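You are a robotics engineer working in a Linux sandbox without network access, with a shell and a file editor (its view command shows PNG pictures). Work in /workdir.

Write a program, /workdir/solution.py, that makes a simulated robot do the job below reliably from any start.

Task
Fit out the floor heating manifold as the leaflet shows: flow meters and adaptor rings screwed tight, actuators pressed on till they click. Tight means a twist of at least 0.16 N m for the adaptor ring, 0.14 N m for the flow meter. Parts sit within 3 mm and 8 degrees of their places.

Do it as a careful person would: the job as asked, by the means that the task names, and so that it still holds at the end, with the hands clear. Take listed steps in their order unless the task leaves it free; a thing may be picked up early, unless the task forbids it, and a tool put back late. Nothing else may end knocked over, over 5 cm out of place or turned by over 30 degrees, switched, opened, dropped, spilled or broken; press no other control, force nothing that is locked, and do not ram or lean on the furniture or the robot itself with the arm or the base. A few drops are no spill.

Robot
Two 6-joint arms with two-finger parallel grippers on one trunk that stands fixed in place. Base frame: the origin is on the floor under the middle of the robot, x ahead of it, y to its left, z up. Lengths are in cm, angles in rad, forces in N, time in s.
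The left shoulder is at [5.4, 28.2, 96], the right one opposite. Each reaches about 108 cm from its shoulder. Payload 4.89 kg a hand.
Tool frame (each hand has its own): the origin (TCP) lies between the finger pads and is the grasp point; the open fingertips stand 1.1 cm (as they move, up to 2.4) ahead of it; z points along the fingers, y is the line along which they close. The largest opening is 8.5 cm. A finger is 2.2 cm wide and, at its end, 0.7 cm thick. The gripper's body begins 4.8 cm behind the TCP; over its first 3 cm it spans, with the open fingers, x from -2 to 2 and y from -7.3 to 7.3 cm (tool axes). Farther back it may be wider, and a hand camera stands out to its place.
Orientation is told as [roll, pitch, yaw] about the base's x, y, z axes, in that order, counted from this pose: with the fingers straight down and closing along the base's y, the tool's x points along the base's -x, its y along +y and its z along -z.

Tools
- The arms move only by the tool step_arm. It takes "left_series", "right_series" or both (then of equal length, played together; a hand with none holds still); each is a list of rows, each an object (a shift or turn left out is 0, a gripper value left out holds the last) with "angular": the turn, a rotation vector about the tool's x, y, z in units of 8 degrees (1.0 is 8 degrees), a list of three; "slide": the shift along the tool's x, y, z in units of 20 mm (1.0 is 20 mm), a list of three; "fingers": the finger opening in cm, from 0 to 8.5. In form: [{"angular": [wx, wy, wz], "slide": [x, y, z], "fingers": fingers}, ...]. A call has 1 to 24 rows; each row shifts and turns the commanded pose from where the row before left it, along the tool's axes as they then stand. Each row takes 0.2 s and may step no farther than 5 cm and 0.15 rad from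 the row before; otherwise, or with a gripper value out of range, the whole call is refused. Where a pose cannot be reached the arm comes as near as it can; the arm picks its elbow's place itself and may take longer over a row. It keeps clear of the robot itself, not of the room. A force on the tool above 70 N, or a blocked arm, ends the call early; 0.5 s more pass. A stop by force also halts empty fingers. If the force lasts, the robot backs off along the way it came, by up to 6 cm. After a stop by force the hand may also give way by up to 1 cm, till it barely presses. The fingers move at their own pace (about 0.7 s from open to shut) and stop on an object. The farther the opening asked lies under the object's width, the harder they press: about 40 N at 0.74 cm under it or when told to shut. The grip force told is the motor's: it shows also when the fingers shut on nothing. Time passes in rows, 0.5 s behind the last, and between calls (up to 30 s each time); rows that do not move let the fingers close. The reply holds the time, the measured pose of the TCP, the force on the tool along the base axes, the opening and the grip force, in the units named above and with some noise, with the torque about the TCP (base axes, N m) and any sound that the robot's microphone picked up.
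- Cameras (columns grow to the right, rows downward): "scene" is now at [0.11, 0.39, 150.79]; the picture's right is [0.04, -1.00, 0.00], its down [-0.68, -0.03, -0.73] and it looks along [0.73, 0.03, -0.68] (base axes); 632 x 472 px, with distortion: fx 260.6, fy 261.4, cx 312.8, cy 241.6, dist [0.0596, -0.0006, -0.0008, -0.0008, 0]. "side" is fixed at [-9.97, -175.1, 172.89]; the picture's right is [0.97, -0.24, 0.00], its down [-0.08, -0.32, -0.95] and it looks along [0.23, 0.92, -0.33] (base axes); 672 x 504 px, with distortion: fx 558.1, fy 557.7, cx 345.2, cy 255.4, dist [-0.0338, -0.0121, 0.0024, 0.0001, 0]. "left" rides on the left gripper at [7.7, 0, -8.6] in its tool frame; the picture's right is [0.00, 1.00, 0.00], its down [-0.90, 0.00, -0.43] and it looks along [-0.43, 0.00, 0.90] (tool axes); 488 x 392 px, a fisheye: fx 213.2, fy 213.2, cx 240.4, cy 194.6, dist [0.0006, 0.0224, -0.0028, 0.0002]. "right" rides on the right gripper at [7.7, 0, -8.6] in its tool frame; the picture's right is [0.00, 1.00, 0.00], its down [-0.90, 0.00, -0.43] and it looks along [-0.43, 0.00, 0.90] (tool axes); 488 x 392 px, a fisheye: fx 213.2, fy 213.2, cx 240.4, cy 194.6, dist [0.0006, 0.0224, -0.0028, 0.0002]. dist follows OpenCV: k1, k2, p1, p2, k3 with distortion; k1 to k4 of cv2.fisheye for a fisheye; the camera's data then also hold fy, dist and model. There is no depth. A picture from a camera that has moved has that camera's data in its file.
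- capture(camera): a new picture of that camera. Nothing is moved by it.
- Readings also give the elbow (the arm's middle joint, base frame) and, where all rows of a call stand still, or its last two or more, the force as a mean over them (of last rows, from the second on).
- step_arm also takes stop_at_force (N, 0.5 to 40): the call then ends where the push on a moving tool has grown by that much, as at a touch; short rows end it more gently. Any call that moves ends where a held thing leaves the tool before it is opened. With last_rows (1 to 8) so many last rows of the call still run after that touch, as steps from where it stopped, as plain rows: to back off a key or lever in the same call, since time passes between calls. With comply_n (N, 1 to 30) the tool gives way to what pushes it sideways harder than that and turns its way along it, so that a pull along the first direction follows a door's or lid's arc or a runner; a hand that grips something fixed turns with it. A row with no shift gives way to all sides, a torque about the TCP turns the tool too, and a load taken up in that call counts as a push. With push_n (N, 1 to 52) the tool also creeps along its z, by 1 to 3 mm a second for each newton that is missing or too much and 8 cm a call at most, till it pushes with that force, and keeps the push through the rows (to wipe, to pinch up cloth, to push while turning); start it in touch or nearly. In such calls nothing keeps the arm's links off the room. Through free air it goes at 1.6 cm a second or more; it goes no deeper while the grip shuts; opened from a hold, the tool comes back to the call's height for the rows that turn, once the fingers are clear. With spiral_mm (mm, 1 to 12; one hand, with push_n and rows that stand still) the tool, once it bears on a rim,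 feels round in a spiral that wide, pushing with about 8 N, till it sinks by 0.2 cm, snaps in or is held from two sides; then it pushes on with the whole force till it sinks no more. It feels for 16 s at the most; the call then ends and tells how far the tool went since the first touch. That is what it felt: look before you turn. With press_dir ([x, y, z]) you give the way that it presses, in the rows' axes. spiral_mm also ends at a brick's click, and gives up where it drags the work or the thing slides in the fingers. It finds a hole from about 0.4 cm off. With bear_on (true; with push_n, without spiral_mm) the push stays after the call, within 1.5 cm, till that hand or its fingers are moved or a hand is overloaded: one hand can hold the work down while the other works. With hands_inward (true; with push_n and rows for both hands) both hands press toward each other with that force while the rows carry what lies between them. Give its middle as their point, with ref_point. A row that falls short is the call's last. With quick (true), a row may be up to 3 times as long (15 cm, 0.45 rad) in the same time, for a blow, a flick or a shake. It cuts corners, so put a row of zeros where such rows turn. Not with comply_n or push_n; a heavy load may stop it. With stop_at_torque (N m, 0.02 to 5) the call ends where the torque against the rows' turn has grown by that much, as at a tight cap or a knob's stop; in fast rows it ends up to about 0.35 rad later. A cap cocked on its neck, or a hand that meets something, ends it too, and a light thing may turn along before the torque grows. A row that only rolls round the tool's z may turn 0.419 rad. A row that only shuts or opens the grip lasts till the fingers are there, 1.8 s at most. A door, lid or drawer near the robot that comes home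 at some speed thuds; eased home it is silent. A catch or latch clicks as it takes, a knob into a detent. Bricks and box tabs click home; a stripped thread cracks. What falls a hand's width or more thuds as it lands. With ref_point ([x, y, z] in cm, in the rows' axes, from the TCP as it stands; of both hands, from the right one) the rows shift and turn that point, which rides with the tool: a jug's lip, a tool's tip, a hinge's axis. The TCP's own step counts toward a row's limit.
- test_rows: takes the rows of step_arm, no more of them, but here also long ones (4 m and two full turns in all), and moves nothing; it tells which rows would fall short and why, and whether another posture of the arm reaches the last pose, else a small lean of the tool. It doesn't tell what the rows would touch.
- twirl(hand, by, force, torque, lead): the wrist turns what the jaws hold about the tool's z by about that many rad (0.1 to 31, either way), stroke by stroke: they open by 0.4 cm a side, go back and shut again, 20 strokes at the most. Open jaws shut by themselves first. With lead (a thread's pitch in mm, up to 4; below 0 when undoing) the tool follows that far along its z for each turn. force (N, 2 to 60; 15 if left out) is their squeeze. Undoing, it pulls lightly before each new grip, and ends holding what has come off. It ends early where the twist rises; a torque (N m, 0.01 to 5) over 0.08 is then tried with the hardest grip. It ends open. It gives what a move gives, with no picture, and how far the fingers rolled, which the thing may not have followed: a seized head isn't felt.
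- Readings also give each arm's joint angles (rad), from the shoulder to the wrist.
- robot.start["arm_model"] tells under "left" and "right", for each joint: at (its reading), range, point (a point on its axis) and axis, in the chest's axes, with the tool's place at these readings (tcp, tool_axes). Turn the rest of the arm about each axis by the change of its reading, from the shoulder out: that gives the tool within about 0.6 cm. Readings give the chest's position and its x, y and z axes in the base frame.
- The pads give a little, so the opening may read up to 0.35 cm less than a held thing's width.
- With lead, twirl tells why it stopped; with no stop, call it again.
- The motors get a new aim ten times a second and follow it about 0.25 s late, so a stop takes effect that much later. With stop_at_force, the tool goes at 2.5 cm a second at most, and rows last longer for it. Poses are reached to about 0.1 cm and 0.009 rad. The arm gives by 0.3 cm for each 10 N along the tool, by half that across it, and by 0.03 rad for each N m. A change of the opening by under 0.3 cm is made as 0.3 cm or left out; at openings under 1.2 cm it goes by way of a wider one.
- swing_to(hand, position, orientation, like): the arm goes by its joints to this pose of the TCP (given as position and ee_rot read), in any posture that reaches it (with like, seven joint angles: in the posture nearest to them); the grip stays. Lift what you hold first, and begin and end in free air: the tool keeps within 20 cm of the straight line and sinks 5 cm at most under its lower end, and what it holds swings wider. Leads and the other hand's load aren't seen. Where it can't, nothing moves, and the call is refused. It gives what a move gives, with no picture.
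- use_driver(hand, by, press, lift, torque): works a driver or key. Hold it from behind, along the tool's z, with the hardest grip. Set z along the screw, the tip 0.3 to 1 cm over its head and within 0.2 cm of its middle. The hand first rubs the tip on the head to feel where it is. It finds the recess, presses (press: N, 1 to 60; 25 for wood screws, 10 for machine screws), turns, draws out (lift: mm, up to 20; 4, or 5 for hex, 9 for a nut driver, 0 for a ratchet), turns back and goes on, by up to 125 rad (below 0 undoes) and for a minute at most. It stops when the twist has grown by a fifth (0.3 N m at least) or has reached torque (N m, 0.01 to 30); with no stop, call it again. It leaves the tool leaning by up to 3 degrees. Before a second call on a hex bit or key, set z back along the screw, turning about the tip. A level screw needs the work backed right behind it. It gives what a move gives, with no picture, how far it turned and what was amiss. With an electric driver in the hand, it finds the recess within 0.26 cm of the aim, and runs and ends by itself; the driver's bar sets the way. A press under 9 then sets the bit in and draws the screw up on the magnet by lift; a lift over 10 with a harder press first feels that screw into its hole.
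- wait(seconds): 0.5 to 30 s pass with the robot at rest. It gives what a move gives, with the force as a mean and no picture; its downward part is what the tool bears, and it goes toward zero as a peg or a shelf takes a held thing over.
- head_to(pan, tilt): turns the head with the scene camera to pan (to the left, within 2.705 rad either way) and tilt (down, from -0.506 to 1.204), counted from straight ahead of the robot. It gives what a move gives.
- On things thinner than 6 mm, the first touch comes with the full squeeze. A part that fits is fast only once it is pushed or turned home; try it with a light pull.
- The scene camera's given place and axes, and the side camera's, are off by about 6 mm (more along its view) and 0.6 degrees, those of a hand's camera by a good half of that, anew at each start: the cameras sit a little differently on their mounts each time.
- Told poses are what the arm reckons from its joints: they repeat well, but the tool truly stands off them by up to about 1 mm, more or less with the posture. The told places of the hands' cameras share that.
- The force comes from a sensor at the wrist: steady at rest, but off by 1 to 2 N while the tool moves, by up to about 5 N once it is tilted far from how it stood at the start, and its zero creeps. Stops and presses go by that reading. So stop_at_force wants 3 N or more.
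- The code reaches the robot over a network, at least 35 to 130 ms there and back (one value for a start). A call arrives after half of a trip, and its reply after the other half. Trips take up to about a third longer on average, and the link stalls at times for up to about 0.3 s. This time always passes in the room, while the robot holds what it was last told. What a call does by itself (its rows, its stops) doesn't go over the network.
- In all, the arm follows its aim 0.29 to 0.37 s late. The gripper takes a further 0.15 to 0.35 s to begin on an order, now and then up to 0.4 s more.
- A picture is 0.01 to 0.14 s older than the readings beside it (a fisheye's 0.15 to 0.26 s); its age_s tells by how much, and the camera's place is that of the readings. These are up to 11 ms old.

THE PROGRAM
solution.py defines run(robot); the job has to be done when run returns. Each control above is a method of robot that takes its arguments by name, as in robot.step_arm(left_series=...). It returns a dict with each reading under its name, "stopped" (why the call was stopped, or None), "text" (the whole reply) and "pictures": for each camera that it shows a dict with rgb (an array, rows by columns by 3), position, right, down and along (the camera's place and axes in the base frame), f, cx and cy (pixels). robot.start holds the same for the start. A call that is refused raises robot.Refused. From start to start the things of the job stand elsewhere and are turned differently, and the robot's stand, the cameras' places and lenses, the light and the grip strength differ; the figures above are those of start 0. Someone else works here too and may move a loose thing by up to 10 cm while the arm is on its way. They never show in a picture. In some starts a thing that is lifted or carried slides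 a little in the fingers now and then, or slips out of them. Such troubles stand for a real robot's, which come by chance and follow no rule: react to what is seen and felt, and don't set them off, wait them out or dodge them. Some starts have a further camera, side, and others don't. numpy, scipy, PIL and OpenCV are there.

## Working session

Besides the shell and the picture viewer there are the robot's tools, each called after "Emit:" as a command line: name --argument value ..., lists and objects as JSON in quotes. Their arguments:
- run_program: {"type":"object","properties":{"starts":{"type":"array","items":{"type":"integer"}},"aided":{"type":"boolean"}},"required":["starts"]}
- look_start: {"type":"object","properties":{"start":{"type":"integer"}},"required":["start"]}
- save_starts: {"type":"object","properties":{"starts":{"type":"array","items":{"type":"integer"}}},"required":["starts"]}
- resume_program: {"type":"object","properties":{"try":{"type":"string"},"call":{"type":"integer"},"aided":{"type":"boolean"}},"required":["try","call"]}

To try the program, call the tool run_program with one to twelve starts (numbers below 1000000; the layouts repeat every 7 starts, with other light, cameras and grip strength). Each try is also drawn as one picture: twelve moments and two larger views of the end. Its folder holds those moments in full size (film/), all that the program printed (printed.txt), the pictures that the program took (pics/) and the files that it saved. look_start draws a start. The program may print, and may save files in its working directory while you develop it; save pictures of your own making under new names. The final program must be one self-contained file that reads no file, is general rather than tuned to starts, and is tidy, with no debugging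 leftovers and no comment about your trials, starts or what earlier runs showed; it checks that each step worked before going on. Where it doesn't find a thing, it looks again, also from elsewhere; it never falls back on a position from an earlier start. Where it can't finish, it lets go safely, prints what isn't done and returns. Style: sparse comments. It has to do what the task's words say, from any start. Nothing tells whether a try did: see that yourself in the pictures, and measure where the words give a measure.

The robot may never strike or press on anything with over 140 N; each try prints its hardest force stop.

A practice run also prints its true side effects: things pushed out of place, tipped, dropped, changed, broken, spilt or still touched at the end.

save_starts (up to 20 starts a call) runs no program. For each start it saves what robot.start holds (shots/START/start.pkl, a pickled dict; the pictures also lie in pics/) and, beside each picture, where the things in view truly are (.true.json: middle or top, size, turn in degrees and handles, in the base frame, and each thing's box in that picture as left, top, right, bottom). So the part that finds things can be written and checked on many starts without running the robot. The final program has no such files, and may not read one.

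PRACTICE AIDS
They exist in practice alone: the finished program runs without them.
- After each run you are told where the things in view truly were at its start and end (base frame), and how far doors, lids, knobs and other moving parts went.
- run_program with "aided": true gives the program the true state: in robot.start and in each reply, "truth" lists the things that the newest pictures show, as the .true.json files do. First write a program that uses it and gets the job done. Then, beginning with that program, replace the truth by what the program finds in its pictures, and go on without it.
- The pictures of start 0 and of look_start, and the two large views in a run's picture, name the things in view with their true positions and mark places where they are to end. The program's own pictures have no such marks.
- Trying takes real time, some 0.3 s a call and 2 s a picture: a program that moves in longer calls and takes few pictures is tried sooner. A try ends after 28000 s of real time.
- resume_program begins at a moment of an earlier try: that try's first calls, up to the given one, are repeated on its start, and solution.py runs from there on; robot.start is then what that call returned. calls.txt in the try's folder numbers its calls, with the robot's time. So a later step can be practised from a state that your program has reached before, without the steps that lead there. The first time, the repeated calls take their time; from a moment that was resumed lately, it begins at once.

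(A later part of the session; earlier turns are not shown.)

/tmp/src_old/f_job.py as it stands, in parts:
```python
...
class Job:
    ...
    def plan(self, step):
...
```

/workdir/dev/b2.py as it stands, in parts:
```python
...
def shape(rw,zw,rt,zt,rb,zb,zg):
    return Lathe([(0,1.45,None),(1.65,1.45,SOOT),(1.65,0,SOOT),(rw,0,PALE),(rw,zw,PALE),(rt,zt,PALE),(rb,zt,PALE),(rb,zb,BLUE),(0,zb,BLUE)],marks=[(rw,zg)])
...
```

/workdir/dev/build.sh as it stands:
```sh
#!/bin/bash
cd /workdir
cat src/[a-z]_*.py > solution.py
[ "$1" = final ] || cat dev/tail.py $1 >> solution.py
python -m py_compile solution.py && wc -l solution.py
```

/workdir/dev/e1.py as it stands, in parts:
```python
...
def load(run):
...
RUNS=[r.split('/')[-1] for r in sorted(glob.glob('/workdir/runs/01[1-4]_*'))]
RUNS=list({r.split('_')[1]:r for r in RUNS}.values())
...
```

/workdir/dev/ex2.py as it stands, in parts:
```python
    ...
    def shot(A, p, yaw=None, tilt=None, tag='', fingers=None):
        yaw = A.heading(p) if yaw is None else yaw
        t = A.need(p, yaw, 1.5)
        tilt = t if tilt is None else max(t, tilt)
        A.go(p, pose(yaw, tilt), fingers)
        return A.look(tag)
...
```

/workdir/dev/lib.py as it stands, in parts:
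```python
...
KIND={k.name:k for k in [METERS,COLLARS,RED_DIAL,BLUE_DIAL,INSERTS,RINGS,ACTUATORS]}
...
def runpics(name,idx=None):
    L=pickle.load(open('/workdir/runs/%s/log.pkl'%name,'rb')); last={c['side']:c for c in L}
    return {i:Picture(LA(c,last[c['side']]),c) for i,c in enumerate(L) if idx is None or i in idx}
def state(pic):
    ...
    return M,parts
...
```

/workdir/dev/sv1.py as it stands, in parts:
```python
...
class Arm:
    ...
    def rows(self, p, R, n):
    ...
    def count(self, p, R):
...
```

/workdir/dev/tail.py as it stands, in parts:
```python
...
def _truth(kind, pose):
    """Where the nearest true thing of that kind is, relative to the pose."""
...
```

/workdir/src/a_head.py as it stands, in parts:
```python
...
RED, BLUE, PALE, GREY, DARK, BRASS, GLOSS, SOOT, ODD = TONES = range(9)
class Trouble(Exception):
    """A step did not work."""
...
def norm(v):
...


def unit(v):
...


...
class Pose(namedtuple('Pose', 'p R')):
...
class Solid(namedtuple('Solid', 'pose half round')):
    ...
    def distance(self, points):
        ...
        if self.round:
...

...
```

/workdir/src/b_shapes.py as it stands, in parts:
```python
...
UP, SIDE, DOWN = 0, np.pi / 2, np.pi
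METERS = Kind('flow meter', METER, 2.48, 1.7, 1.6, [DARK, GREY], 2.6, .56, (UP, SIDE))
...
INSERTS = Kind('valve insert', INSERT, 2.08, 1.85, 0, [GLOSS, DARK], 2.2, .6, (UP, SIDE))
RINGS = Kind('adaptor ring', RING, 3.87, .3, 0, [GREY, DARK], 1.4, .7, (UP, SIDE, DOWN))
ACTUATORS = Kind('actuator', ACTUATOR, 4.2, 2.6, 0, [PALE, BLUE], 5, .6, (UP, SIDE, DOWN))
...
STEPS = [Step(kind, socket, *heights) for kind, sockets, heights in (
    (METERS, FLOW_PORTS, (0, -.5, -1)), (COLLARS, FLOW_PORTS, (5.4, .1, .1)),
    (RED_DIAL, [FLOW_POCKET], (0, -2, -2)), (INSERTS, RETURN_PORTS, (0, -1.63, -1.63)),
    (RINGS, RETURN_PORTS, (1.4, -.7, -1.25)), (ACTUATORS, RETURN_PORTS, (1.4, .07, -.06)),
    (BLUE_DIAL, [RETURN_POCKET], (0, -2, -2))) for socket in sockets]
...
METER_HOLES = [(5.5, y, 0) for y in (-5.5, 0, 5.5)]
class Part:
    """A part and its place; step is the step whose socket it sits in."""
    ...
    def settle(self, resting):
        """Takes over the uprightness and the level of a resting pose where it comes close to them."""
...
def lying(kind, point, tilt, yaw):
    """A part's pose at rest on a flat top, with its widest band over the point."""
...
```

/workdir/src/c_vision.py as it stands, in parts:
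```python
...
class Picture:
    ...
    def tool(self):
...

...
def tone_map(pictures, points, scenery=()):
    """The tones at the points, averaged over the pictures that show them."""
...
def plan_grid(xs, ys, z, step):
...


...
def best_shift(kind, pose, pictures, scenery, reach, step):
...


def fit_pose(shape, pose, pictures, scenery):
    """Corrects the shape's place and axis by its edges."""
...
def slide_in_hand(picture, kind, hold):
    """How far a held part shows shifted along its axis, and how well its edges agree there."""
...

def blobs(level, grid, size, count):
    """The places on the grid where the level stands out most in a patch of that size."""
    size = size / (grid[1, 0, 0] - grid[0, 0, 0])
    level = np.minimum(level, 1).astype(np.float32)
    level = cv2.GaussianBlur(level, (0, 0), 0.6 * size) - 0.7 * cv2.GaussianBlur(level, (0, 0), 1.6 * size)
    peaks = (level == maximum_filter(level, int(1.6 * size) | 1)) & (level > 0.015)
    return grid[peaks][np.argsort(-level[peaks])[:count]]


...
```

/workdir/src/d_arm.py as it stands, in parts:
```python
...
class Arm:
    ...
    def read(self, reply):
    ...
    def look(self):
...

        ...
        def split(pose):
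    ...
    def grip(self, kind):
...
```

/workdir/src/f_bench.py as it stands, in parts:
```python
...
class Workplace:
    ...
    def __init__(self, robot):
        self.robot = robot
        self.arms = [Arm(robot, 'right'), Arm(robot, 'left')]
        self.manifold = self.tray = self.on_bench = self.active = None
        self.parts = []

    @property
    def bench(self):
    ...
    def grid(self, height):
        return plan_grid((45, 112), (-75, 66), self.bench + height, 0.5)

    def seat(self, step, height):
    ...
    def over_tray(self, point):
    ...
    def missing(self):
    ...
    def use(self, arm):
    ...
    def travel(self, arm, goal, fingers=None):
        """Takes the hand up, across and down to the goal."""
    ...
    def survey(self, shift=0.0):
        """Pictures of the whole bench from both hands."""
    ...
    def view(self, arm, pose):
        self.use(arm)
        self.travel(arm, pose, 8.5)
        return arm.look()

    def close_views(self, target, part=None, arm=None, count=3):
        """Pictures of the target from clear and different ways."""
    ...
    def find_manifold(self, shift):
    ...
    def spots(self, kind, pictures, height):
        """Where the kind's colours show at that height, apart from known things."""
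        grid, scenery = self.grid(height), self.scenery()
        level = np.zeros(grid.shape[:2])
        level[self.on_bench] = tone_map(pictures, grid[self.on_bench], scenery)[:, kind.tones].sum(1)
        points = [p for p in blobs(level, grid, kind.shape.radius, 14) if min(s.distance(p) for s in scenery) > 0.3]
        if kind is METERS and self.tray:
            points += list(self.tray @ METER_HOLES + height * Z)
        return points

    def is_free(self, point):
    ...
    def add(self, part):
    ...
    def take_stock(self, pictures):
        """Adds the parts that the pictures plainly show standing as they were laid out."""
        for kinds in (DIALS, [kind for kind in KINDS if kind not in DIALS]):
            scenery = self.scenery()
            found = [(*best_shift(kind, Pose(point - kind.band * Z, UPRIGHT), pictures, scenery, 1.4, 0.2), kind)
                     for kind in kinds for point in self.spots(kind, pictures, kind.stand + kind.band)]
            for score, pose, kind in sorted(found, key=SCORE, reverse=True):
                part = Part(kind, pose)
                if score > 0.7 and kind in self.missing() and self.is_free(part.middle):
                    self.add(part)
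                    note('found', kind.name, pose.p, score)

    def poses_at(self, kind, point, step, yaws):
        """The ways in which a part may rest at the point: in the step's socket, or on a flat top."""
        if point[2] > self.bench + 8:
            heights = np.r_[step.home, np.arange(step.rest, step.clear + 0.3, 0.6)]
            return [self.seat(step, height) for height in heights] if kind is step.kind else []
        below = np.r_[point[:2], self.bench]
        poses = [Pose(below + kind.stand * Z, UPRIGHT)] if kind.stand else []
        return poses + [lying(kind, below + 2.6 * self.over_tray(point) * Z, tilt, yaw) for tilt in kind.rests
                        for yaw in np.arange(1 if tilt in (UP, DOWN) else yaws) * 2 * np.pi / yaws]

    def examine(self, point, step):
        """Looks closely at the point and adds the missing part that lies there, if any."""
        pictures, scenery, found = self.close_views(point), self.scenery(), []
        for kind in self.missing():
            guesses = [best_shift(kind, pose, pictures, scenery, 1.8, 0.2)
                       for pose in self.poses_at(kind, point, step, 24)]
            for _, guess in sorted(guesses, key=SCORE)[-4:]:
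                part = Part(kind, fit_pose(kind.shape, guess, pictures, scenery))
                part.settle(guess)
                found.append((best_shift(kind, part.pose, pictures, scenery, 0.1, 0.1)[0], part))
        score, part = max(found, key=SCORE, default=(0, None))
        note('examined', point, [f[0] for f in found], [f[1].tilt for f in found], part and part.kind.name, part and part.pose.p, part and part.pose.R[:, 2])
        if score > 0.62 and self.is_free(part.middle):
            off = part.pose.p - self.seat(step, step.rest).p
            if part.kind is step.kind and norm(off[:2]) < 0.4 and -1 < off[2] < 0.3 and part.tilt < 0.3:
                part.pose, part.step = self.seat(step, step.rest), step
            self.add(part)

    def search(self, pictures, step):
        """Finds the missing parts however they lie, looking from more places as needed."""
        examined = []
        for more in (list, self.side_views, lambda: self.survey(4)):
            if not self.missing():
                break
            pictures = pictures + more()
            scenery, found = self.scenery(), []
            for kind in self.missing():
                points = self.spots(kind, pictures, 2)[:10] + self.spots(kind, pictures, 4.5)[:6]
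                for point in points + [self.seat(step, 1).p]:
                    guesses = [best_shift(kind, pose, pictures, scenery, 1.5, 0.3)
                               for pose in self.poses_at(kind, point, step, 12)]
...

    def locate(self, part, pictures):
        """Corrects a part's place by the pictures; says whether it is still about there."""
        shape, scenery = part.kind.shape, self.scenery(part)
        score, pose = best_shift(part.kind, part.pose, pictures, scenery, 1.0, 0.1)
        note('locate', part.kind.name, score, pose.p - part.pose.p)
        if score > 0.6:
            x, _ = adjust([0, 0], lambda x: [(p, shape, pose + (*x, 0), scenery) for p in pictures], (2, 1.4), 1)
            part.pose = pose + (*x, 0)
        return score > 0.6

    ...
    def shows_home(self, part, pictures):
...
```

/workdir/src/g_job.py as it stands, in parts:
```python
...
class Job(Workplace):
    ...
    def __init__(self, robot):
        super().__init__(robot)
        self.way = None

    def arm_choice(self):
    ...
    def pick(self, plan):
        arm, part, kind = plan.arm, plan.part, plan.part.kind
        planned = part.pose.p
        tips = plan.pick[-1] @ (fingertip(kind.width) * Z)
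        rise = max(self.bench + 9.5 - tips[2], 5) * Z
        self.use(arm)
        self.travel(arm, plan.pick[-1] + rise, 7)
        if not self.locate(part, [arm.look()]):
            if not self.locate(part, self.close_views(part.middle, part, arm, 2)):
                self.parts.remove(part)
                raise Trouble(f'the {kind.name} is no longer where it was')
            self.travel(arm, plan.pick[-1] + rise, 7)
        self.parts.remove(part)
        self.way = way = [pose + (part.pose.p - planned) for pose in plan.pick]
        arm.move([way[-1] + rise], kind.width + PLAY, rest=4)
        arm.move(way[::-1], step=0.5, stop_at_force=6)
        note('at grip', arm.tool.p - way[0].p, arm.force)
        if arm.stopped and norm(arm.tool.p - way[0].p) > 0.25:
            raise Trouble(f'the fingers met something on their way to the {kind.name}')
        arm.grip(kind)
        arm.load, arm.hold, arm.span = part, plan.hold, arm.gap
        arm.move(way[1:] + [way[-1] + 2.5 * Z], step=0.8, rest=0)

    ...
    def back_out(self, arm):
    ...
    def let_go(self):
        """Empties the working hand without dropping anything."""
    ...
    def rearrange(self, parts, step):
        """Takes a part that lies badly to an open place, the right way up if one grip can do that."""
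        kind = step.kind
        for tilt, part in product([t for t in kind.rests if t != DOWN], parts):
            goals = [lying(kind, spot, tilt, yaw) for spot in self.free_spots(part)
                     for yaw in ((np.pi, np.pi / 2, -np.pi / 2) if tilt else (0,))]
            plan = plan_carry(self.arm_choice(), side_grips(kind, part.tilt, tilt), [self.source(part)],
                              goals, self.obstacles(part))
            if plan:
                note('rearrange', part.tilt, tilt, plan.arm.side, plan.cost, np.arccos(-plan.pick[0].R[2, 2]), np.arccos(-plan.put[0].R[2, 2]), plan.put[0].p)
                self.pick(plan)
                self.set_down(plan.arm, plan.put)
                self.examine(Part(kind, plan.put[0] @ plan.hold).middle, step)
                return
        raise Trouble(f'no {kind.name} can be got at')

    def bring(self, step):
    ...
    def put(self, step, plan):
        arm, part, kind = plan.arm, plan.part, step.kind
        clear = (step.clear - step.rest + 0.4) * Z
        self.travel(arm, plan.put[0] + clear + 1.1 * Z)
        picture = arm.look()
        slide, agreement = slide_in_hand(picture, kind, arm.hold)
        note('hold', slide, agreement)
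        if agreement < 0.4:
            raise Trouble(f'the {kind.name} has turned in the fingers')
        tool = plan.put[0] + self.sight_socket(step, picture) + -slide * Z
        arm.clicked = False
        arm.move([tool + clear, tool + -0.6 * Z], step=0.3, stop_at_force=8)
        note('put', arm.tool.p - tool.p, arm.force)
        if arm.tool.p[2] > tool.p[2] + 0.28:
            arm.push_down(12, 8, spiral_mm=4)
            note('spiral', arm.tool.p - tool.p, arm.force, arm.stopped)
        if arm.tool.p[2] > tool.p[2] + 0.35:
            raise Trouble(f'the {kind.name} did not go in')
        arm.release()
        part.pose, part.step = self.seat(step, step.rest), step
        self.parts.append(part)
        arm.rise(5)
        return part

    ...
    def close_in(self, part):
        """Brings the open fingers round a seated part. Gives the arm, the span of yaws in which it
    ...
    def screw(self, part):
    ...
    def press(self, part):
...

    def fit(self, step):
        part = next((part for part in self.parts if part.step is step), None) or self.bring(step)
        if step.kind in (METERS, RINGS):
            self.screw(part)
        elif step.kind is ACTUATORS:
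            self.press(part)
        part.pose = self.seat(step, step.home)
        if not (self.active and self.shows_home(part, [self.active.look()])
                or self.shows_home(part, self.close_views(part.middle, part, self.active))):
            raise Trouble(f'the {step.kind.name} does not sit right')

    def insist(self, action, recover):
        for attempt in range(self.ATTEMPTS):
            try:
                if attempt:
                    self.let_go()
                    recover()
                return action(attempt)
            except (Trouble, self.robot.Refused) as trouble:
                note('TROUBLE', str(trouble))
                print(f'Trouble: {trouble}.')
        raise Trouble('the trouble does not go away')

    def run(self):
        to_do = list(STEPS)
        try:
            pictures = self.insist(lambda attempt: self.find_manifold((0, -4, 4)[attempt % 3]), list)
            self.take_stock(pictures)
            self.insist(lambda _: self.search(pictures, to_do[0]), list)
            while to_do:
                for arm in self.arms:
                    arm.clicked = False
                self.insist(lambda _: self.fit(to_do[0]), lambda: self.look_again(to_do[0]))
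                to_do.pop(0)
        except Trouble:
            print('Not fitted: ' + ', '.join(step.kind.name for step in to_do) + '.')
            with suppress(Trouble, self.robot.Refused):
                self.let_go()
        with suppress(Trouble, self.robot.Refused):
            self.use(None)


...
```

View /tmp/a.png

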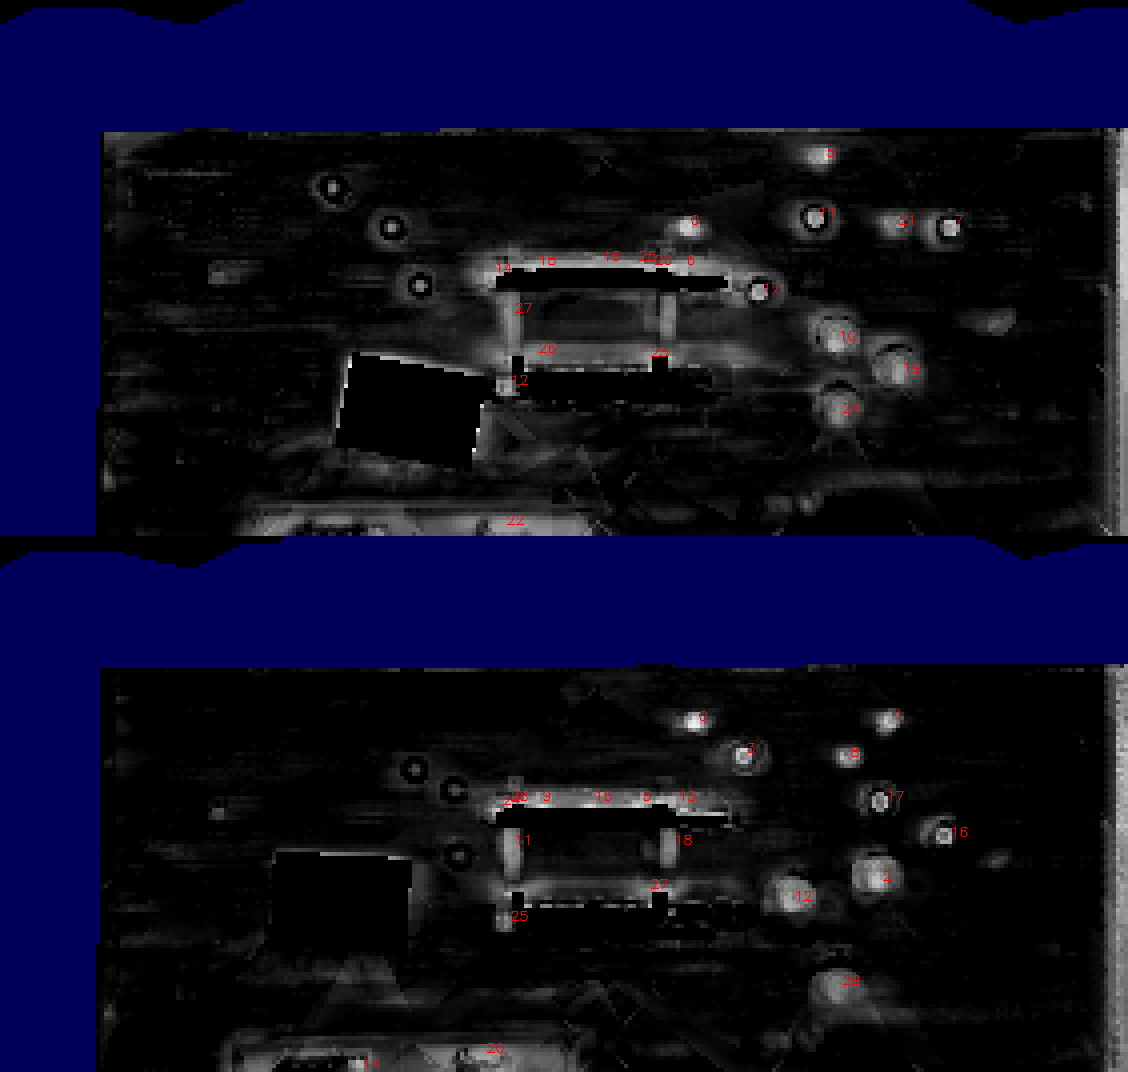

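```bash
cd /workdir; cat > dev/b3.py <<'E'
exec(open('/workdir/dev/lib.py').read())
import re as _re
from multiprocessing import Pool
def one(run):
    out=[]; idx=[int(m[1]) for l in open('/workdir/runs/%s/notes.txt'%run) for m in [_re.search(r' p(\d+) hold',l)] if m]
    for i,p in runpics(run,idx).items():
        name,hold=p.shot['load']; kind=KIND[name]; hold=Pose(*hold); M,_=state(p)
        mid=p.tool@hold@(kind.shape.height/2*Z)
        ts=[np.array(t['centre']) for t in p.shot['truth'] if name in t['name']]
        t=min(ts,key=lambda t:norm(t-mid))
        if norm(t-mid)>1.5: continue
        s,sc=slide_in_hand(p,kind,hold)
        e=t-mid+(M.p-(79.5,round((M.p[1]-8.5)/10)*10+8.5,M.p[2]))
        out.append((name,s-e[2],sc,e[2],e@unit(np.cross(p.tool.R[:,1],Z)),e@p.tool.R[:,1],run,i))
    return out
if __name__=='__main__':
    runs=[r.split('/')[-1] for r in sorted(glob.glob('/workdir/runs/01[34]_*'))]
    R=sum(Pool(2).map(one,runs),[])
    print('err score trueslide x y')
    for k in KIND:
        a=np.array([r[1:6] for r in R if r[0]==k]); print(k.ljust(18),len(a),'mean',a.mean(0),'sd',a.std(0),'min',a.min(0),'max',a.max(0))
    print([(r[-2:],round(r[1],2)) for r in R if abs(r[1])>.22])
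E
OMP_NUM_THREADS=1 python dev/b3.py
```

```text
err score trueslide x y
flow meter         24 mean [-0.02  0.57  0.04 -0.07 -0.03] sd [0.06 0.03 0.07 0.06 0.03] min [-0.13  0.52 -0.17 -0.22 -0.09] max [0.08 0.61 0.16 0.04 0.03]
locking collar     36 mean [-0.05  0.73  0.07 -0.06 -0.03] sd [0.06 0.03 0.07 0.08 0.03] min [-0.15  0.67 -0.05 -0.2  -0.11] max [0.1  0.8  0.3  0.13 0.03]
red thermometer    12 mean [-0.01  0.78  0.04 -0.05 -0.02] sd [0.07 0.04 0.07 0.06 0.03] min [-0.13  0.69 -0.08 -0.16 -0.06] max [0.15 0.83 0.18 0.05 0.03]
blue thermometer   11 mean [-0.03  0.74  0.05 -0.03 -0.  ] sd [0.09 0.03 0.06 0.06 0.03] min [-0.18  0.67 -0.08 -0.13 -0.03] max [0.09 0.78 0.15 0.11 0.08]
valve insert       35 mean [-0.02  0.68  0.05  0.02 -0.01] sd [0.09 0.03 0.08 0.04 0.03] min [-0.19  0.61 -0.16 -0.09 -0.09] max [0.18 0.75 0.18 0.11 0.04]
adaptor ring       36 mean [-0.03  0.6   0.05 -0.02 -0.02] sd [0.1  0.03 0.08 0.05 0.03] min [-0.35  0.54 -0.07 -0.11 -0.08] max [0.17 0.65 0.25 0.13 0.05]
actuator           37 mean [-0.04  0.6   0.04  0.1  -0.01] sd [0.13 0.03 0.11 0.1  0.03] min [-0.31  0.54 -0.31 -0.12 -0.05] max [0.2  0.69 0.22 0.28 0.09]
[(('013_start4', 74), np.float64(-0.23)), (('014_start10', 71), np.float64(-0.3)), (('014_start16', 68), np.float64(-0.31)), (('014_start7', 168), np.float64(-0.35))]
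```

```bash
cd /workdir; python - <<'E'
s=open('src/f_bench.py').read()
def rep(a,b):
    global s
    assert s.count(a)==1,(s.count(a),a)
    s=s.replace(a,b)
rep("        self.parts = []\n\n    @property","        self.parts, self.refuted = [], []\n\n    @property")
rep("plan_grid((45, 112), (-75, 66)","plan_grid((45, 107), (-75, 66)")
rep('''        level = np.zeros(grid.shape[:2])
        level[self.on_bench] = tone_map(pictures, grid[self.on_bench], scenery)[:, kind.tones].sum(1)
        points = [p for p in blobs(level, grid, kind.shape.radius, 14) if min(s.distance(p) for s in scenery) > 0.3]
        if kind is METERS and self.tray:
            points += list(self.tray @ METER_HOLES + height * Z)
        return points
''','''        level, tones = np.zeros(grid.shape[:2]), tone_map(pictures, grid[self.on_bench], scenery)
        level[self.on_bench] = np.sqrt(tones[:, kind.tones].sum(1) * tones[:, ODD])
        points = [p for p in blobs(level, grid, kind.shape.radius) if min(s.distance(p) for s in scenery) > 0.3]
        holes = list(self.tray @ METER_HOLES + height * Z) if kind is METERS and self.tray else []
        return holes + points[:30]
''')
old=s[s.index("    def poses_at"):s.index("    def locate")]
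new='''    def poses_at(self, kind, point, step, yaws):
        """The ways in which a part may rest at the point: in the step's socket, or on a flat top."""
        if point[2] > self.bench + 8:
            heights = np.r_[step.home, np.arange(step.rest, step.clear + 0.3, 0.6)]
            return [self.seat(step, height) for height in heights] if kind is step.kind else []
        below = np.r_[point[:2], self.bench]
        poses = [Pose(below + kind.stand * Z, UPRIGHT)] if kind.stand else []
        return poses + [lying(kind, below + 2.6 * self.over_tray(point) * Z, tilt, yaw) for tilt in kind.rests
                        for yaw in np.arange(1 if tilt in (UP, DOWN) else yaws) * 2 * np.pi / yaws]

    def forget(self, part):
        self.parts.remove(part)
        self.refuted.append(part)

    def doubt(self, part):
        return 0.15 * sum(other.kind is part.kind and norm(other.middle - part.middle) < 1.5
                          for other in self.refuted)

    def examine(self, point, step=None):
        """Looks closely at the point. Gives the missing part that shows best there, after its score."""
        pictures, scenery, found = self.close_views(point), self.scenery(), []
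        for kind in self.missing():
            guesses = [best_shift(kind, pose, pictures, scenery, 1.8, 0.2)
                       for pose in self.poses_at(kind, point, step, 24)]
            for _, guess in sorted(guesses, key=SCORE)[-4:]:
                part = Part(kind, fit_pose(kind.shape, guess, pictures, scenery))
                part.settle(guess)
                found.append((best_shift(kind, part.pose, pictures, scenery, 0.1, 0.1)[0] - self.doubt(part), part))
        score, part = max(found, key=SCORE, default=(0, None))
        note('examined', point, [f[0] for f in found], [f[1].tilt for f in found], part and part.kind.name, part and part.pose.p, part and part.pose.R[:, 2])
        if part and step and part.kind is step.kind and part.tilt < 0.3:
            off = part.pose.p - self.seat(step, step.rest).p
            if norm(off[:2]) < 0.4 and -1 < off[2] < 0.3:
                part.pose, part.step = self.seat(step, step.rest), step
        return score, part

    def admit(self, found, least):
        for score, part in sorted(found, key=SCORE, reverse=True):
            if score > least and part.kind in self.missing() and self.is_free(part.middle):
                self.add(part)
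                note('found', part.kind.name, part.pose.p, score)

    def search(self, pictures, step=None):
        """Finds the missing parts however they lie, looking from more places as needed. A part
        may also sit in the socket of the step, if one is given."""
        examined, found = [], []
        for more in (list, self.side_views, lambda: self.survey(4)):
            if not self.missing():
                break
            pictures = pictures + more()
            scenery, leads = self.scenery(), []
            for kind in self.missing():
                points = self.spots(kind, pictures, 2) + self.spots(kind, pictures, 4.5)[:10]
                for point in points + ([self.seat(step, 1).p] if step else []):
                    guesses = [best_shift(kind, pose, pictures, scenery, 1.5, 0.3)
                               for pose in self.poses_at(kind, point, step, 12)]
                    for score, pose in sorted(guesses, key=SCORE)[-1:]:
                        leads.append((score - self.doubt(Part(kind, pose)), Part(kind, pose)))
            limit = len(examined) + len(STEPS) - len(self.parts) + 2
            note('candidates', [f[0] for f in sorted(leads, key=SCORE)[-5:]])
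            for score, part in sorted(leads, key=SCORE, reverse=True):
                fresh = all(norm(part.middle - point) > 2 for point in examined) and self.is_free(part.middle)
                if score > 0.3 and fresh and part.kind in self.missing() and len(examined) < limit:
                    examined.append(part.middle)
                    found.append(self.examine(part.middle, step))
                    self.admit(found, 0.75)
        self.admit(found, 0.5)

    def look_again(self, step):
        pictures = self.survey()
        self.parts = [part for part in self.parts if part.step
                      or best_shift(part.kind, part.pose, pictures, self.scenery(part), 0.3, 0.15)[0] > 0.45]
        note('missing', *[kind.name for kind in self.missing()])
        self.search(pictures, step)

'''
s=s.replace(old,new)
old=s[s.index("            found = [(*best_shift(kind, Pose(point - kind.band"):s.index("    def poses_at")]
new='''            found = [(best_shift(kind, Pose(point - kind.band * Z, UPRIGHT), pictures, scenery, 1.4, 0.2), kind)
                     for kind in kinds for point in self.spots(kind, pictures, kind.stand + kind.band)]
            self.admit([(score, Part(kind, pose)) for (score, pose), kind in found], 0.7)

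'''
s=s.replace(old,new)
open('src/f_bench.py','w').write(s)

s=open('src/c_vision.py').read()
rep("def blobs(level, grid, size, count):","def blobs(level, grid, size):")
rep("np.argsort(-level[peaks])[:count]]","np.argsort(-level[peaks])]")
rep('"""The places on the grid where the level stands out most in a patch of that size."""','"""The places on the grid where the level stands out in a patch of that size, the plainest first."""')
open('src/c_vision.py','w').write(s)

s=open('src/g_job.py').read()
rep("        self.way = None\n","        self.way = self.reached = None\n")
rep('''            self.travel(arm, plan.pick[-1] + rise, 7)
        self.parts.remove(part)
''','''            self.travel(arm, plan.pick[-1] + rise, 7)
        self.forget(part)
''')
rep('''                self.parts.remove(part)
                raise Trouble(f'the {kind.name} is no''','''                self.forget(part)
                raise Trouble(f'the {kind.name} is no''')
rep('''        arm.load, arm.hold, arm.span = part, plan.hold, arm.gap
''','''        self.refuted.remove(part)
        arm.load, arm.hold, arm.span = part, plan.hold, arm.gap
''')
rep('''                self.examine(Part(kind, plan.put[0] @ plan.hold).middle, step)
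                return
''','''                self.admit([self.examine(Part(kind, plan.put[0] @ plan.hold).middle)], 0.6)
                return
        for part in parts:
            self.forget(part)
''')
rep('''                self.pick(plan)
                return self.put''','''                self.pick(plan)
                self.reached = step
                return self.put''')
rep("        if arm.tool.p[2] > tool.p[2] + 0.35:","        if arm.tool.p[2] > tool.p[2] + 0.4 + max(slide, 0):")
old=s[s.index("    def fit(self"):s.index("    def insist")]
new='''    def feel_for(self, part):
        self.forget(part)
        arm = self.close_in(part)[0]
        arm.grip(part.kind)
        self.back_out(arm)
        self.parts.append(self.refuted.pop())

    def fit(self, step):
        part = next((part for part in self.parts if part.step is step), None)
        if part:
            self.feel_for(part)
        else:
            part = self.bring(step)
        if step.kind in (METERS, RINGS):
            self.screw(part)
        elif step.kind is ACTUATORS:
            self.press(part)
        part.pose = self.seat(step, step.home)
        if not (self.shows_home(part, [self.active.look()])
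                or self.shows_home(part, self.close_views(part.middle, part, self.active))):
            raise Trouble(f'the {step.kind.name} does not sit right')

    def recover(self, step):
        self.parts = [part for part in self.parts if part.step is not step]
        self.look_again(step if self.reached is step else None)

'''
s=s.replace(old,new)
rep("self.search(pictures, to_do[0]), list)","self.search(pictures), list)")
rep("lambda: self.look_again(to_do[0]))","lambda: self.recover(to_do[0]))")
rep('''        self.use(arm)
        self.travel(arm, tool((low + high) / 2, step.rest + 5)''','''        self.use(arm)
        self.way = None
        self.travel(arm, tool((low + high) / 2, step.rest + 5)''')
open('src/g_job.py','w').write(s)
E
cat > dev/exp2.py <<'E'


# ---- forced drops (practice only)
import random as _random


class Job(Job):
    def put(self, step, plan):
        arm = plan.arm
        if id(step) not in self.dropped:
            self.dropped.add(id(step))
            share = self.rng.uniform(0.05, 1.0)
            play = arm.play

            def cut(rows, **k):
                arm.play = play
                play(rows[:max(1, int(share * (len(rows) - 2)))], **k)
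                note('DROP', step.kind.name, share, arm.tool.p)
                self.robot.step_arm(**{f'{arm.side}_series': [{'fingers': min(8.5, arm.gap + 1.5)}, {}, {}]})
                play([{'fingers': 0}])
            arm.play = cut
        return super().put(step, plan)

    def examine(self, *a):
        score, part = super().examine(*a)
        if part:
            note('   ', _truth(part.kind, part.pose))
        return score, part

    def run(self):
        self.dropped = set()
        self.rng = _random.Random(int(self.robot.start['pictures']['scene']['rgb'].sum()))
        pictures = self.insist(lambda attempt: self.find_manifold((0, -4, 4)[attempt % 3]), list)
        self.take_stock(pictures)
        self.insist(lambda _: self.search(pictures), list)
        self.ATTEMPTS = 4
        k = self.rng.randrange(3)
        for i in (k, 3 + k, 6, 7 + k, 10 + k, 13 + k, 16):
            step = STEPS[i]
            for arm in self.arms:
                arm.clicked = False
            try:
                self.insist(lambda _: self.fit(step), lambda: self.recover(step))
                print('ok', step.kind.name)
            except Trouble:
                print('FAILED', step.kind.name)
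                self.let_go()
                if step.kind in (METERS, INSERTS, RINGS):
                    break
                self.parts.append(Part(step.kind, Pose(np.array([0., 0, 0]), UPRIGHT)))
                self.parts[-1].step = step
        self.use(None)
E
cat > dev/e3.py <<'E'
exec(open('/workdir/dev/e1.py').read().split("def one")[0])
def one(run):
    global note
    J,Q,parts=load(run); out=[]
    def note(*a):
        out.append(a)
    t=time.time(); J.take_stock(Q)
    bad=[(a[1],a[2].round(1),round(a[3],2)) for a in out if min([norm((q.pose.p-a[2])[:2]) for q in parts if q.kind.name==a[1]]+[9])>.6]
    return '%s %d %.1fs missing %s lowest %s bad %s'%(run,len(J.parts),time.time()-t,[k.name for k in J.missing()],[(a[1][-6:],round(float(a[3]),2)) for a in sorted(out,key=lambda a:a[3])[:3]],bad)
if __name__=='__main__':
    runs=sys.argv[1:] or RUNS
    for r in Pool(2).map(one,runs): print(r)
E
OMP_NUM_THREADS=1 python dev/e3.py; dev/build.sh dev/exp2.py
```

```text
013_start0 17 15.5s missing [] lowest [('insert', 0.86), (' meter', 0.86), (' meter', 0.89)] bad [('flow meter', array([ 97.8, -29.8,  75.6]), np.float64(0.86))]
013_start1 17 14.6s missing [] lowest [('tuator', 0.86), ('tuator', 0.89), (' meter', 0.9)] bad [('flow meter', array([ 84.5, -25.3,  75.5]), np.float64(1.1))]
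011_start3 17 15.7s missing [] lowest [(' meter', 0.8), (' meter', 0.81), (' meter', 0.82)] bad [('flow meter', array([ 92.8, -38.3,  75.5]), np.float64(0.82))]
013_start4 17 15.7s missing [] lowest [(' meter', 0.8), (' meter', 0.86), (' meter', 0.86)] bad []
014_start12 17 15.5s missing [] lowest [(' meter', 0.82), (' meter', 0.84), (' meter', 0.89)] bad [('flow meter', array([ 94. , -47.8,  75.5]), np.float64(0.82))]
014_start13 17 13.5s missing [] lowest [('insert', 0.82), (' meter', 0.93), ('tuator', 0.93)] bad [('flow meter', array([ 93.7, -30.5,  75.6]), np.float64(0.93))]
012_start14 17 15.2s missing [] lowest [(' meter', 0.84), (' meter', 0.87), (' meter', 0.93)] bad [('flow meter', array([ 97.9, -29.7,  75.5]), np.float64(0.84))]
014_start15 17 13.1s missing [] lowest [('tuator', 0.85), ('tuator', 0.86), ('r ring', 0.92)] bad [('flow meter', array([ 84.6, -25.3,  75.6]), np.float64(1.19))]
014_start16 17 12.8s missing [] lowest [(' meter', 0.86), (' meter', 0.89), (' meter', 0.97)] bad [('flow meter', array([ 94.7, -35.2,  75.5]), np.float64(0.86))]
014_start17 17 13.0s missing [] lowest [(' meter', 0.83), (' meter', 0.85), (' meter', 0.87)] bad [('flow meter', array([ 92.8, -38.3,  75.6]), np.float64(0.85))]
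014_start18 17 13.4s missing [] lowest [(' meter', 0.88), (' meter', 0.91), (' meter', 0.91)] bad [('flow meter', array([ 96.7, -43.8,  75.5]), np.float64(0.91))]
012_start19 16 13.0s missing ['flow meter'] lowest [(' meter', 0.71), (' meter', 0.73), ('ometer', 0.93)] bad []
013_start5 17 13.4s missing [] lowest [('ometer', 0.88), (' meter', 0.93), ('collar', 0.95)] bad []
014_start10 16 12.9s missing ['actuator'] lowest [('insert', 0.82), ('tuator', 0.85), ('collar', 0.85)] bad [('flow meter', array([ 92.8, -38.3,  75.5]), np.float64(0.95))]
014_start7 16 13.2s missing ['actuator'] lowest [('insert', 0.7), ('tuator', 0.75), ('collar', 0.83)] bad [('flow meter', array([ 97.9, -29.7,  75.5]), np.float64(0.99))]
1578 solution.py
```

Emit:
run_program --starts '[20,21,22,23]' --aided true

```text
start 20: the program ran to its end; ended at 2877 s after 1010 calls; force stops 0; side effects: uf ring0 on the floor; picture: runs/015_start20/film.png
truly, at the start (base frame, cm): valve insert middle [65.4, 31.7, 75.5], turned -105.0 degrees; locking collar middle [67.7, -10.9, 75.1], turned -98.0 degrees; valve insert middle [67.2, 16.9, 75.5], turned -56.0 degrees; locking collar middle [69.7, -17.8, 75.1], turned -70.0 degrees; valve insert middle [74.4, 17.9, 75.5], turned -64.0 degrees; locking collar middle [80.5, -22.6, 75.1], turned -66.0 degrees; red thermometer middle [90.3, -25.6, 76.2], turned -127.0 degrees; blue thermometer middle [94.4, -20.0, 76.2], turned -127.0 degrees; adaptor ring middle [74.0, 43.7, 74.9], turned -67.0 degrees; zone actuator middle [89.3, 39.9, 76.6], turned -98.0 degrees; flow meter middle [100.0, -21.7, 78.8], turned -127.0 degrees; adaptor ring middle [76.1, 32.2, 74.9], turned -85.0 degrees; zone actuator middle [88.6, 33.2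, 76.6], turned -112.0 degrees; flow meter middle [96.8, -26.1, 78.8], turned -127.0 degrees; adaptor ring middle [69.7, 24.0, 74.9], turned -76.0 degrees; zone actuator middle [97.3, 26.8, 76.6], turned -69.0 degrees
truly, at the end (base frame, cm): valve insert middle [65.4, 31.7, 75.5], turned -105.0 degrees; locking collar middle [90.5, -1.6, 86.4], turned -88.0 degrees; valve insert middle [75.2, 0.9, 75.0], turned -4.0 degrees; locking collar middle [67.2, 38.8, 75.7], turned -64.0 degrees; locking collar middle [80.5, -22.6, 75.1], turned -66.0 degrees; red thermometer middle [90.2, 2.5, 85.7], turned -113.0 degrees; blue thermometer middle [85.2, -1.0, 75.7], turned -100.0 degrees; adaptor ring middle [27.5, -1.4, 0.9], turned 75.0 degrees; zone actuator middle [91.3, 14.6, 76.6], turned -72.0 degrees; flow meter middle [100.0, -21.7, 78.8], turned -127.0 degrees; adaptor ring middle [79.5, -1.5, 83.4], turned -101.0 degrees; zone actuator middle [79.5, -1.5, 86.2], turned -132.0 degrees; flow meter middle [96.8, -26.1, 78.8], turned -127.0 degrees; adaptor ring middle [69.7, 24.0, 74.9], turned -76.0 degrees; zone actuator middle [97.3, 26.8, 76.6], turned -69.0 degrees; flow meter middle [90.5, -1.5, 87.4], turned -109.0 degrees
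Trouble: the flow meter slipped out of the fingers.
Trouble: the fingers met something on their way to the flow meter.
ok flow meter
Trouble: the locking collar slipped out of the fingers.
ok locking collar
Trouble: the red thermometer slipped out of the fingers.
Trouble: no red thermometer is to be seen.
Trouble: no red thermometer is to be seen.
Trouble: no red thermometer is to be seen.
FAILED red thermometer
Trouble: the valve insert slipped out of the fingers.
ok valve insert
Trouble: the adaptor ring slipped out of the fingers.
ok adaptor ring
Trouble: the actuator slipped out of the fingers.
ok actuator
Trouble: the blue thermometer slipped out of the fingers.
Trouble: no blue thermometer can be got at.
Trouble: no blue thermometer can be got at.
Trouble: no blue thermometer is to be seen.
FAILED blue thermometer

start 21: the program ran to its end; ended at 4095 s after 1400 calls; force stops 0; side effects: uf insert1 on the floor; picture: runs/015_start21/film.png
truly, at the start (base frame, cm): valve insert middle [72.6, 37.0, 75.5], turned -69.0 degrees; locking collar middle [80.4, -22.7, 75.1], turned -83.0 degrees; valve insert middle [64.1, 27.3, 75.5], turned -83.0 degrees; locking collar middle [73.1, -26.3, 75.1], turned -100.0 degrees; valve insert middle [73.1, 10.7, 75.5], turned -54.0 degrees; locking collar middle [68.3, -33.7, 75.1], turned -51.0 degrees; red thermometer middle [92.7, -26.7, 76.2], turned -101.0 degrees; blue thermometer middle [94.0, -19.9, 76.2], turned -101.0 degrees; adaptor ring middle [73.2, 43.7, 74.9], turned -122.0 degrees; zone actuator middle [94.7, 29.6, 76.6], turned -71.0 degrees; flow meter middle [99.8, -18.9, 78.8], turned -101.0 degrees; adaptor ring middle [72.0, 26.7, 74.9], turned -103.0 degrees; zone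 actuator middle [90.1, 36.6, 76.6], turned -111.0 degrees; flow meter middle [98.8, -24.3, 78.8], turned -101.0 degrees; adaptor ring middle [81.3, 19.7, 74.9], turned -63.0 degrees; zone actuator middle [86.3, 29.2, 76.6], turned -91.0 degrees
truly, at the end (base frame, cm): valve insert middle [79.5, 4.5, 83.5], turned -99.0 degrees; locking collar middle [80.4, -22.7, 75.1], turned -83.0 degrees; valve insert middle [-114.0, 66.0, 1.0], turned 85.0 degrees; locking collar middle [92.2, 26.7, 75.7], turned 41.0 degrees; valve insert middle [73.1, 10.7, 75.5], turned -54.0 degrees; locking collar middle [90.5, 4.4, 86.4], turned -32.0 degrees; red thermometer middle [90.5, 10.4, 85.8], turned 15.0 degrees; blue thermometer middle [84.2, -4.6, 76.4], turned -100.0 degrees; adaptor ring middle [73.2, 43.7, 74.9], turned -122.0 degrees; zone actuator middle [94.7, 29.6, 76.6], turned -71.0 degrees; flow meter middle [99.8, -18.9, 78.8], turned -101.0 degrees; adaptor ring middle [79.5, 4.5, 83.4], turned -119.0 degrees; zone actuator middle [79.5, 4.5, 86.2], turned -143.0 degrees; flow meter middle [90.5, 4.5, 87.4], turned -115.0 degrees; adaptor ring middle [81.3, 19.7, 74.9], turned -63.0 degrees; zone actuator middle [88.4, -4.8, 76.1], turned 177.0 degrees
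Trouble: the flow meter slipped out of the fingers.
ok flow meter
Trouble: the locking collar slipped out of the fingers.
ok locking collar
Trouble: the red thermometer slipped out of the fingers.
ok red thermometer
Trouble: the valve insert slipped out of the fingers.
Trouble: the fingers missed the valve insert.
ok valve insert
Trouble: the adaptor ring slipped out of the fingers.
ok adaptor ring
Trouble: the actuator slipped out of the fingers.
ok actuator
Trouble: the blue thermometer slipped out of the fingers.
Trouble: no blue thermometer can be got at.
Trouble: the blue thermometer is no longer where it was.
Trouble: no blue thermometer is to be seen.
FAILED blue thermometer

start 22: the program ran to its end; ended at 1992 s after 717 calls; force stops 0; side effects: uf blue dial on the floor; picture: runs/015_start22/film.png
truly, at the start (base frame, cm): valve insert middle [73.5, 49.5, 75.5], turned -106.0 degrees; locking collar middle [71.3, -4.0, 75.1], turned -69.0 degrees; valve insert middle [66.3, 36.3, 75.5], turned -73.0 degrees; locking collar middle [68.6, -12.9, 75.1], turned -84.0 degrees; valve insert middle [67.8, 23.2, 75.5], turned -68.0 degrees; locking collar middle [72.4, -28.3, 75.1], turned -98.0 degrees; red thermometer middle [79.5, -22.1, 76.2], turned -103.0 degrees; blue thermometer middle [81.1, -15.2, 76.2], turned -103.0 degrees; adaptor ring middle [85.0, 51.1, 74.9], turned -103.0 degrees; zone actuator middle [96.5, 37.2, 76.6], turned -58.0 degrees; flow meter middle [86.9, -14.5, 78.8], turned -103.0 degrees; adaptor ring middle [79.4, 44.4, 74.9], turned -107.0 degrees; zone actuator middle [92.4, 46.6, 76.6], turned -86.0 degrees; flow meter middle [85.7, -19.8, 78.8], turned -103.0 degrees; adaptor ring middle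 [73.4, 34.3, 74.9], turned -108.0 degrees; zone actuator middle [83.6, 24.9, 76.6], turned -67.0 degrees
truly, at the end (base frame, cm): valve insert middle [75.9, 21.5, 75.0], turned -174.0 degrees; locking collar middle [90.5, 2.4, 86.4], turned -68.0 degrees; valve insert middle [79.5, 2.5, 83.5], turned -103.0 degrees; locking collar middle [77.3, -3.3, 75.3], turned 11.0 degrees; valve insert middle [67.8, 23.2, 75.5], turned -68.0 degrees; locking collar middle [68.9, -28.8, 75.1], turned -113.0 degrees; red thermometer middle [90.5, 20.4, 85.8], turned -74.0 degrees; blue thermometer middle [104.3, 141.8, 2.0], turned 66.0 degrees; adaptor ring middle [79.5, 2.5, 83.4], turned -142.0 degrees; zone actuator middle [79.5, 2.5, 86.2], turned -88.0 degrees; flow meter middle [86.8, -14.5, 78.8], turned -103.0 degrees; adaptor ring middle [77.1, 33.1, 74.9], turned 39.0 degrees; zone actuator middle [111.6, 45.3, 76.2], turned 166.0 degrees; flow meter middle [90.5, 2.5, 87.4], turned -93.0 degrees; adaptor ring middle [73.2, 34.3, 74.9], turned -108.0 degrees; zone actuator middle [83.6, 24.9, 76.6], turned -67.0 degrees
Trouble: the flow meter slipped out of the fingers.
ok flow meter
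Trouble: the locking collar slipped out of the fingers.
ok locking collar
Trouble: the red thermometer slipped out of the fingers.
ok red thermometer
Trouble: the valve insert slipped out of the fingers.
ok valve insert
Trouble: the adaptor ring slipped out of the fingers.
ok adaptor ring
Trouble: the actuator slipped out of the fingers.
ok actuator
Trouble: the blue thermometer slipped out of the fingers.
Trouble: no blue thermometer is to be seen.
Trouble: no blue thermometer is to be seen.
Trouble: no blue thermometer is to be seen.
FAILED blue thermometer

start 23: the program ran to its end; ended at 1934 s after 727 calls; force stops 0; side effects: none; picture: runs/015_start23/film.png
truly, at the start (base frame, cm): valve insert middle [73.7, 33.2, 75.5], turned -104.0 degrees; locking collar middle [71.3, -13.6, 75.1], turned -115.0 degrees; valve insert middle [72.7, 25.3, 75.5], turned -127.0 degrees; locking collar middle [77.0, -21.6, 75.1], turned -70.0 degrees; valve insert middle [73.5, 13.1, 75.5], turned -76.0 degrees; locking collar middle [69.1, -24.7, 75.1], turned -61.0 degrees; red thermometer middle [88.8, -35.0, 76.2], turned -70.0 degrees; blue thermometer middle [86.5, -28.4, 76.2], turned -70.0 degrees; adaptor ring middle [70.8, 40.4, 74.9], turned -115.0 degrees; zone actuator middle [86.7, 41.4, 76.6], turned -56.0 degrees; flow meter middle [90.9, -24.7, 78.8], turned -70.0 degrees; adaptor ring middle [79.6, 36.4, 74.9], turned -98.0 degrees; zone actuator middle [100.1, 27.0, 76.6], turned -71.0 degrees; flow meter middle [92.8, -29.9, 78.8], turned -70.0 degrees; adaptor ring middle [67.2, 16.4, 74.9], turned -63.0 degrees; zone actuator middle [86.5, 29.9, 76.6], turned -78.0 degrees
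truly, at the end (base frame, cm): valve insert middle [71.0, 34.3, 75.0], turned -108.0 degrees; locking collar middle [81.2, -3.7, 75.7], turned 5.0 degrees; valve insert middle [79.5, 4.5, 83.5], turned -147.0 degrees; locking collar middle [77.0, -21.6, 75.1], turned -70.0 degrees; valve insert middle [70.3, 14.3, 75.0], turned -108.0 degrees; locking collar middle [90.5, 4.5, 86.4], turned -43.0 degrees; red thermometer middle [90.5, 10.5, 85.8], turned -97.0 degrees; blue thermometer middle [85.6, -24.3, 78.3], turned -53.0 degrees; adaptor ring middle [79.5, 4.5, 83.4], turned -146.0 degrees; zone actuator middle [77.4, 31.4, 76.6], turned 179.0 degrees; flow meter middle [90.5, 4.5, 87.4], turned -39.0 degrees; adaptor ring middle [79.6, 36.4, 74.9], turned -98.0 degrees; zone actuator middle [100.1, 27.0, 76.6], turned -71.0 degrees; flow meter middle [92.8, -29.9, 78.8], turned -70.0 degrees; adaptor ring middle [67.2, 16.4, 74.9], turned -63.0 degrees; zone actuator middle [79.5, 4.5, 86.2], turned -98.0 degrees
Trouble: the flow meter slipped out of the fingers.
ok flow meter
Trouble: the locking collar slipped out of the fingers.
Trouble: the fingers missed the locking collar.
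ok locking collar
Trouble: the red thermometer slipped out of the fingers.
ok red thermometer
Trouble: the valve insert slipped out of the fingers.
ok valve insert
Trouble: the adaptor ring slipped out of the fingers.
ok adaptor ring
Trouble: the actuator slipped out of the fingers.
ok actuator
Trouble: the blue thermometer slipped out of the fingers.
Trouble: no blue thermometer is to be seen.
Trouble: no blue thermometer is to be seen.
Trouble: no blue thermometer is to be seen.
FAILED blue thermometer
```

```bash
cd /workdir; grep -H -B3 -i -e "left the tool" runs/01[12]_*/notes.txt | cut -c1-200 | sed 's/runs.//; s/.notes.txt//' | head -50; sed -n 1,46p dev/exp1.py
```

```text
011_start3-  89.7 #45 p22 at grip [ 0.    0.05 -0.04] [-0.2 -0.4  0.7] 
011_start3-  91.3 #46 p22 gripped 2.48 [-0.3 -0.1  0.7]
011_start3-  92.4 #48 p23 hold [ 0.03 -0.06  0.06] 0.67
011_start3:  94.2 #49 p23     [reply] stopped in row 4 (right hand): the held thing left the tool; the commanded pose is now the measured one 
--
012_start16- 216.3 #119 p47 at grip [ 0.06  0.03 -0.03] [-0.3  0.3  0.2] 
012_start16- 217.6 #120 p47 gripped 2.48 [-0.6  0.3  0.7]
012_start16- 218.7 #122 p48 hold [ 0.08 -0.08  0.02] 0.75
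012_start16: 220.4 #123 p48     [reply] stopped in row 4 (right hand): the held thing left the tool; the commanded pose is now the measured one 
--
012_start16- 543.5 #307 p101 at grip [-0.07  0.03  0.03] [ 0.3 -0.8  0. ] 
012_start16- 545.8 #308 p101 gripped 4.28 [ 0.2 -0.5 -0.1]
012_start16- 546.9 #310 p102 hold [-0.1  -0.03  0.07] 0.64
012_start16: 548.9 #311 p102     [reply] stopped in row 4 (left hand): the held thing left the tool; the commanded pose is now the measured one 
--
012_start17- 343.9 #188 p58 at grip [ 0.02  0.02 -0.04] [0.5 0.3 0.6] 
012_start17- 345.8 #189 p58 gripped 4.28 [-0.1 -0.1  2.9]
012_start17- 346.9 #191 p59 hold [ 0.05 -0.15  0.04] 0.6
012_start17: 350.3 #193 p59     [reply] stopped in row 5 (left hand): the held thing left the tool; the commanded pose is now the measured one 


def _exp(self):
    self.look_again(self.find_manifold())
    note('parts', len(self.parts))
    order = [STEPS[i] for i in (7, 10, 3, 13, 0, 6, 8, 11, 4, 14, 1, 16, 9, 12, 5, 15, 2)]
    used = []
    for step in order:
        parts = [(p, self.obstacles(p), not p.kind.stand) for p in self.parts
                 if p.kind is step.kind and not any(norm(p.pose.p - u) < 1.5 for u in used)]
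        plan = parts and plan_carry(self.arm_choice(), parts, self.seat(step, step.rest), self.obstacles(socket=step.socket))
        if not plan:
            note('NOPLAN', step.kind.name)
            continue
        arm, part = plan.arm, plan.part
        before = part.pose.p
        used.append(before)
        try:
            self.pick(plan)
            self.travel(arm, plan.put[0] + (step.clear - step.rest + 0.8) * Z)
            pic = arm.look()
            self.check_hold(arm, pic)
            note('over', step.kind.name, arm.gap, _truth(part.kind, arm.tool @ arm.hold))
            way = [p + (part.pose.p - before) for p in plan.pick]
            self.travel(arm, way[-1] + 2.5 * Z)
            pic = arm.look()
            note('back', step.kind.name, arm.gap, _truth(part.kind, arm.tool @ arm.hold))
            arm.move(way[::-1], step=0.5, stop_at_force=4)
            arm.load = None
            arm.fingers(part.kind.width + PLAY)
            self.withdraw(arm)
        except Trouble as trouble:
            note('TROUBLE', str(trouble), part.pose.p, 'tool', arm.tool.p, arm.gap)
            arm.load = None
            arm.look()
            note('   now', _truth(part.kind, part.pose))
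            arm.fingers(min(arm.gap + 1, 8.5))
            self.withdraw(arm)
            arm.look()
            note('   then', _truth(part.kind, part.pose))
            self.look_again()
            note('parts', len(self.parts))
    self.use(None)


Job.run = _exp
```

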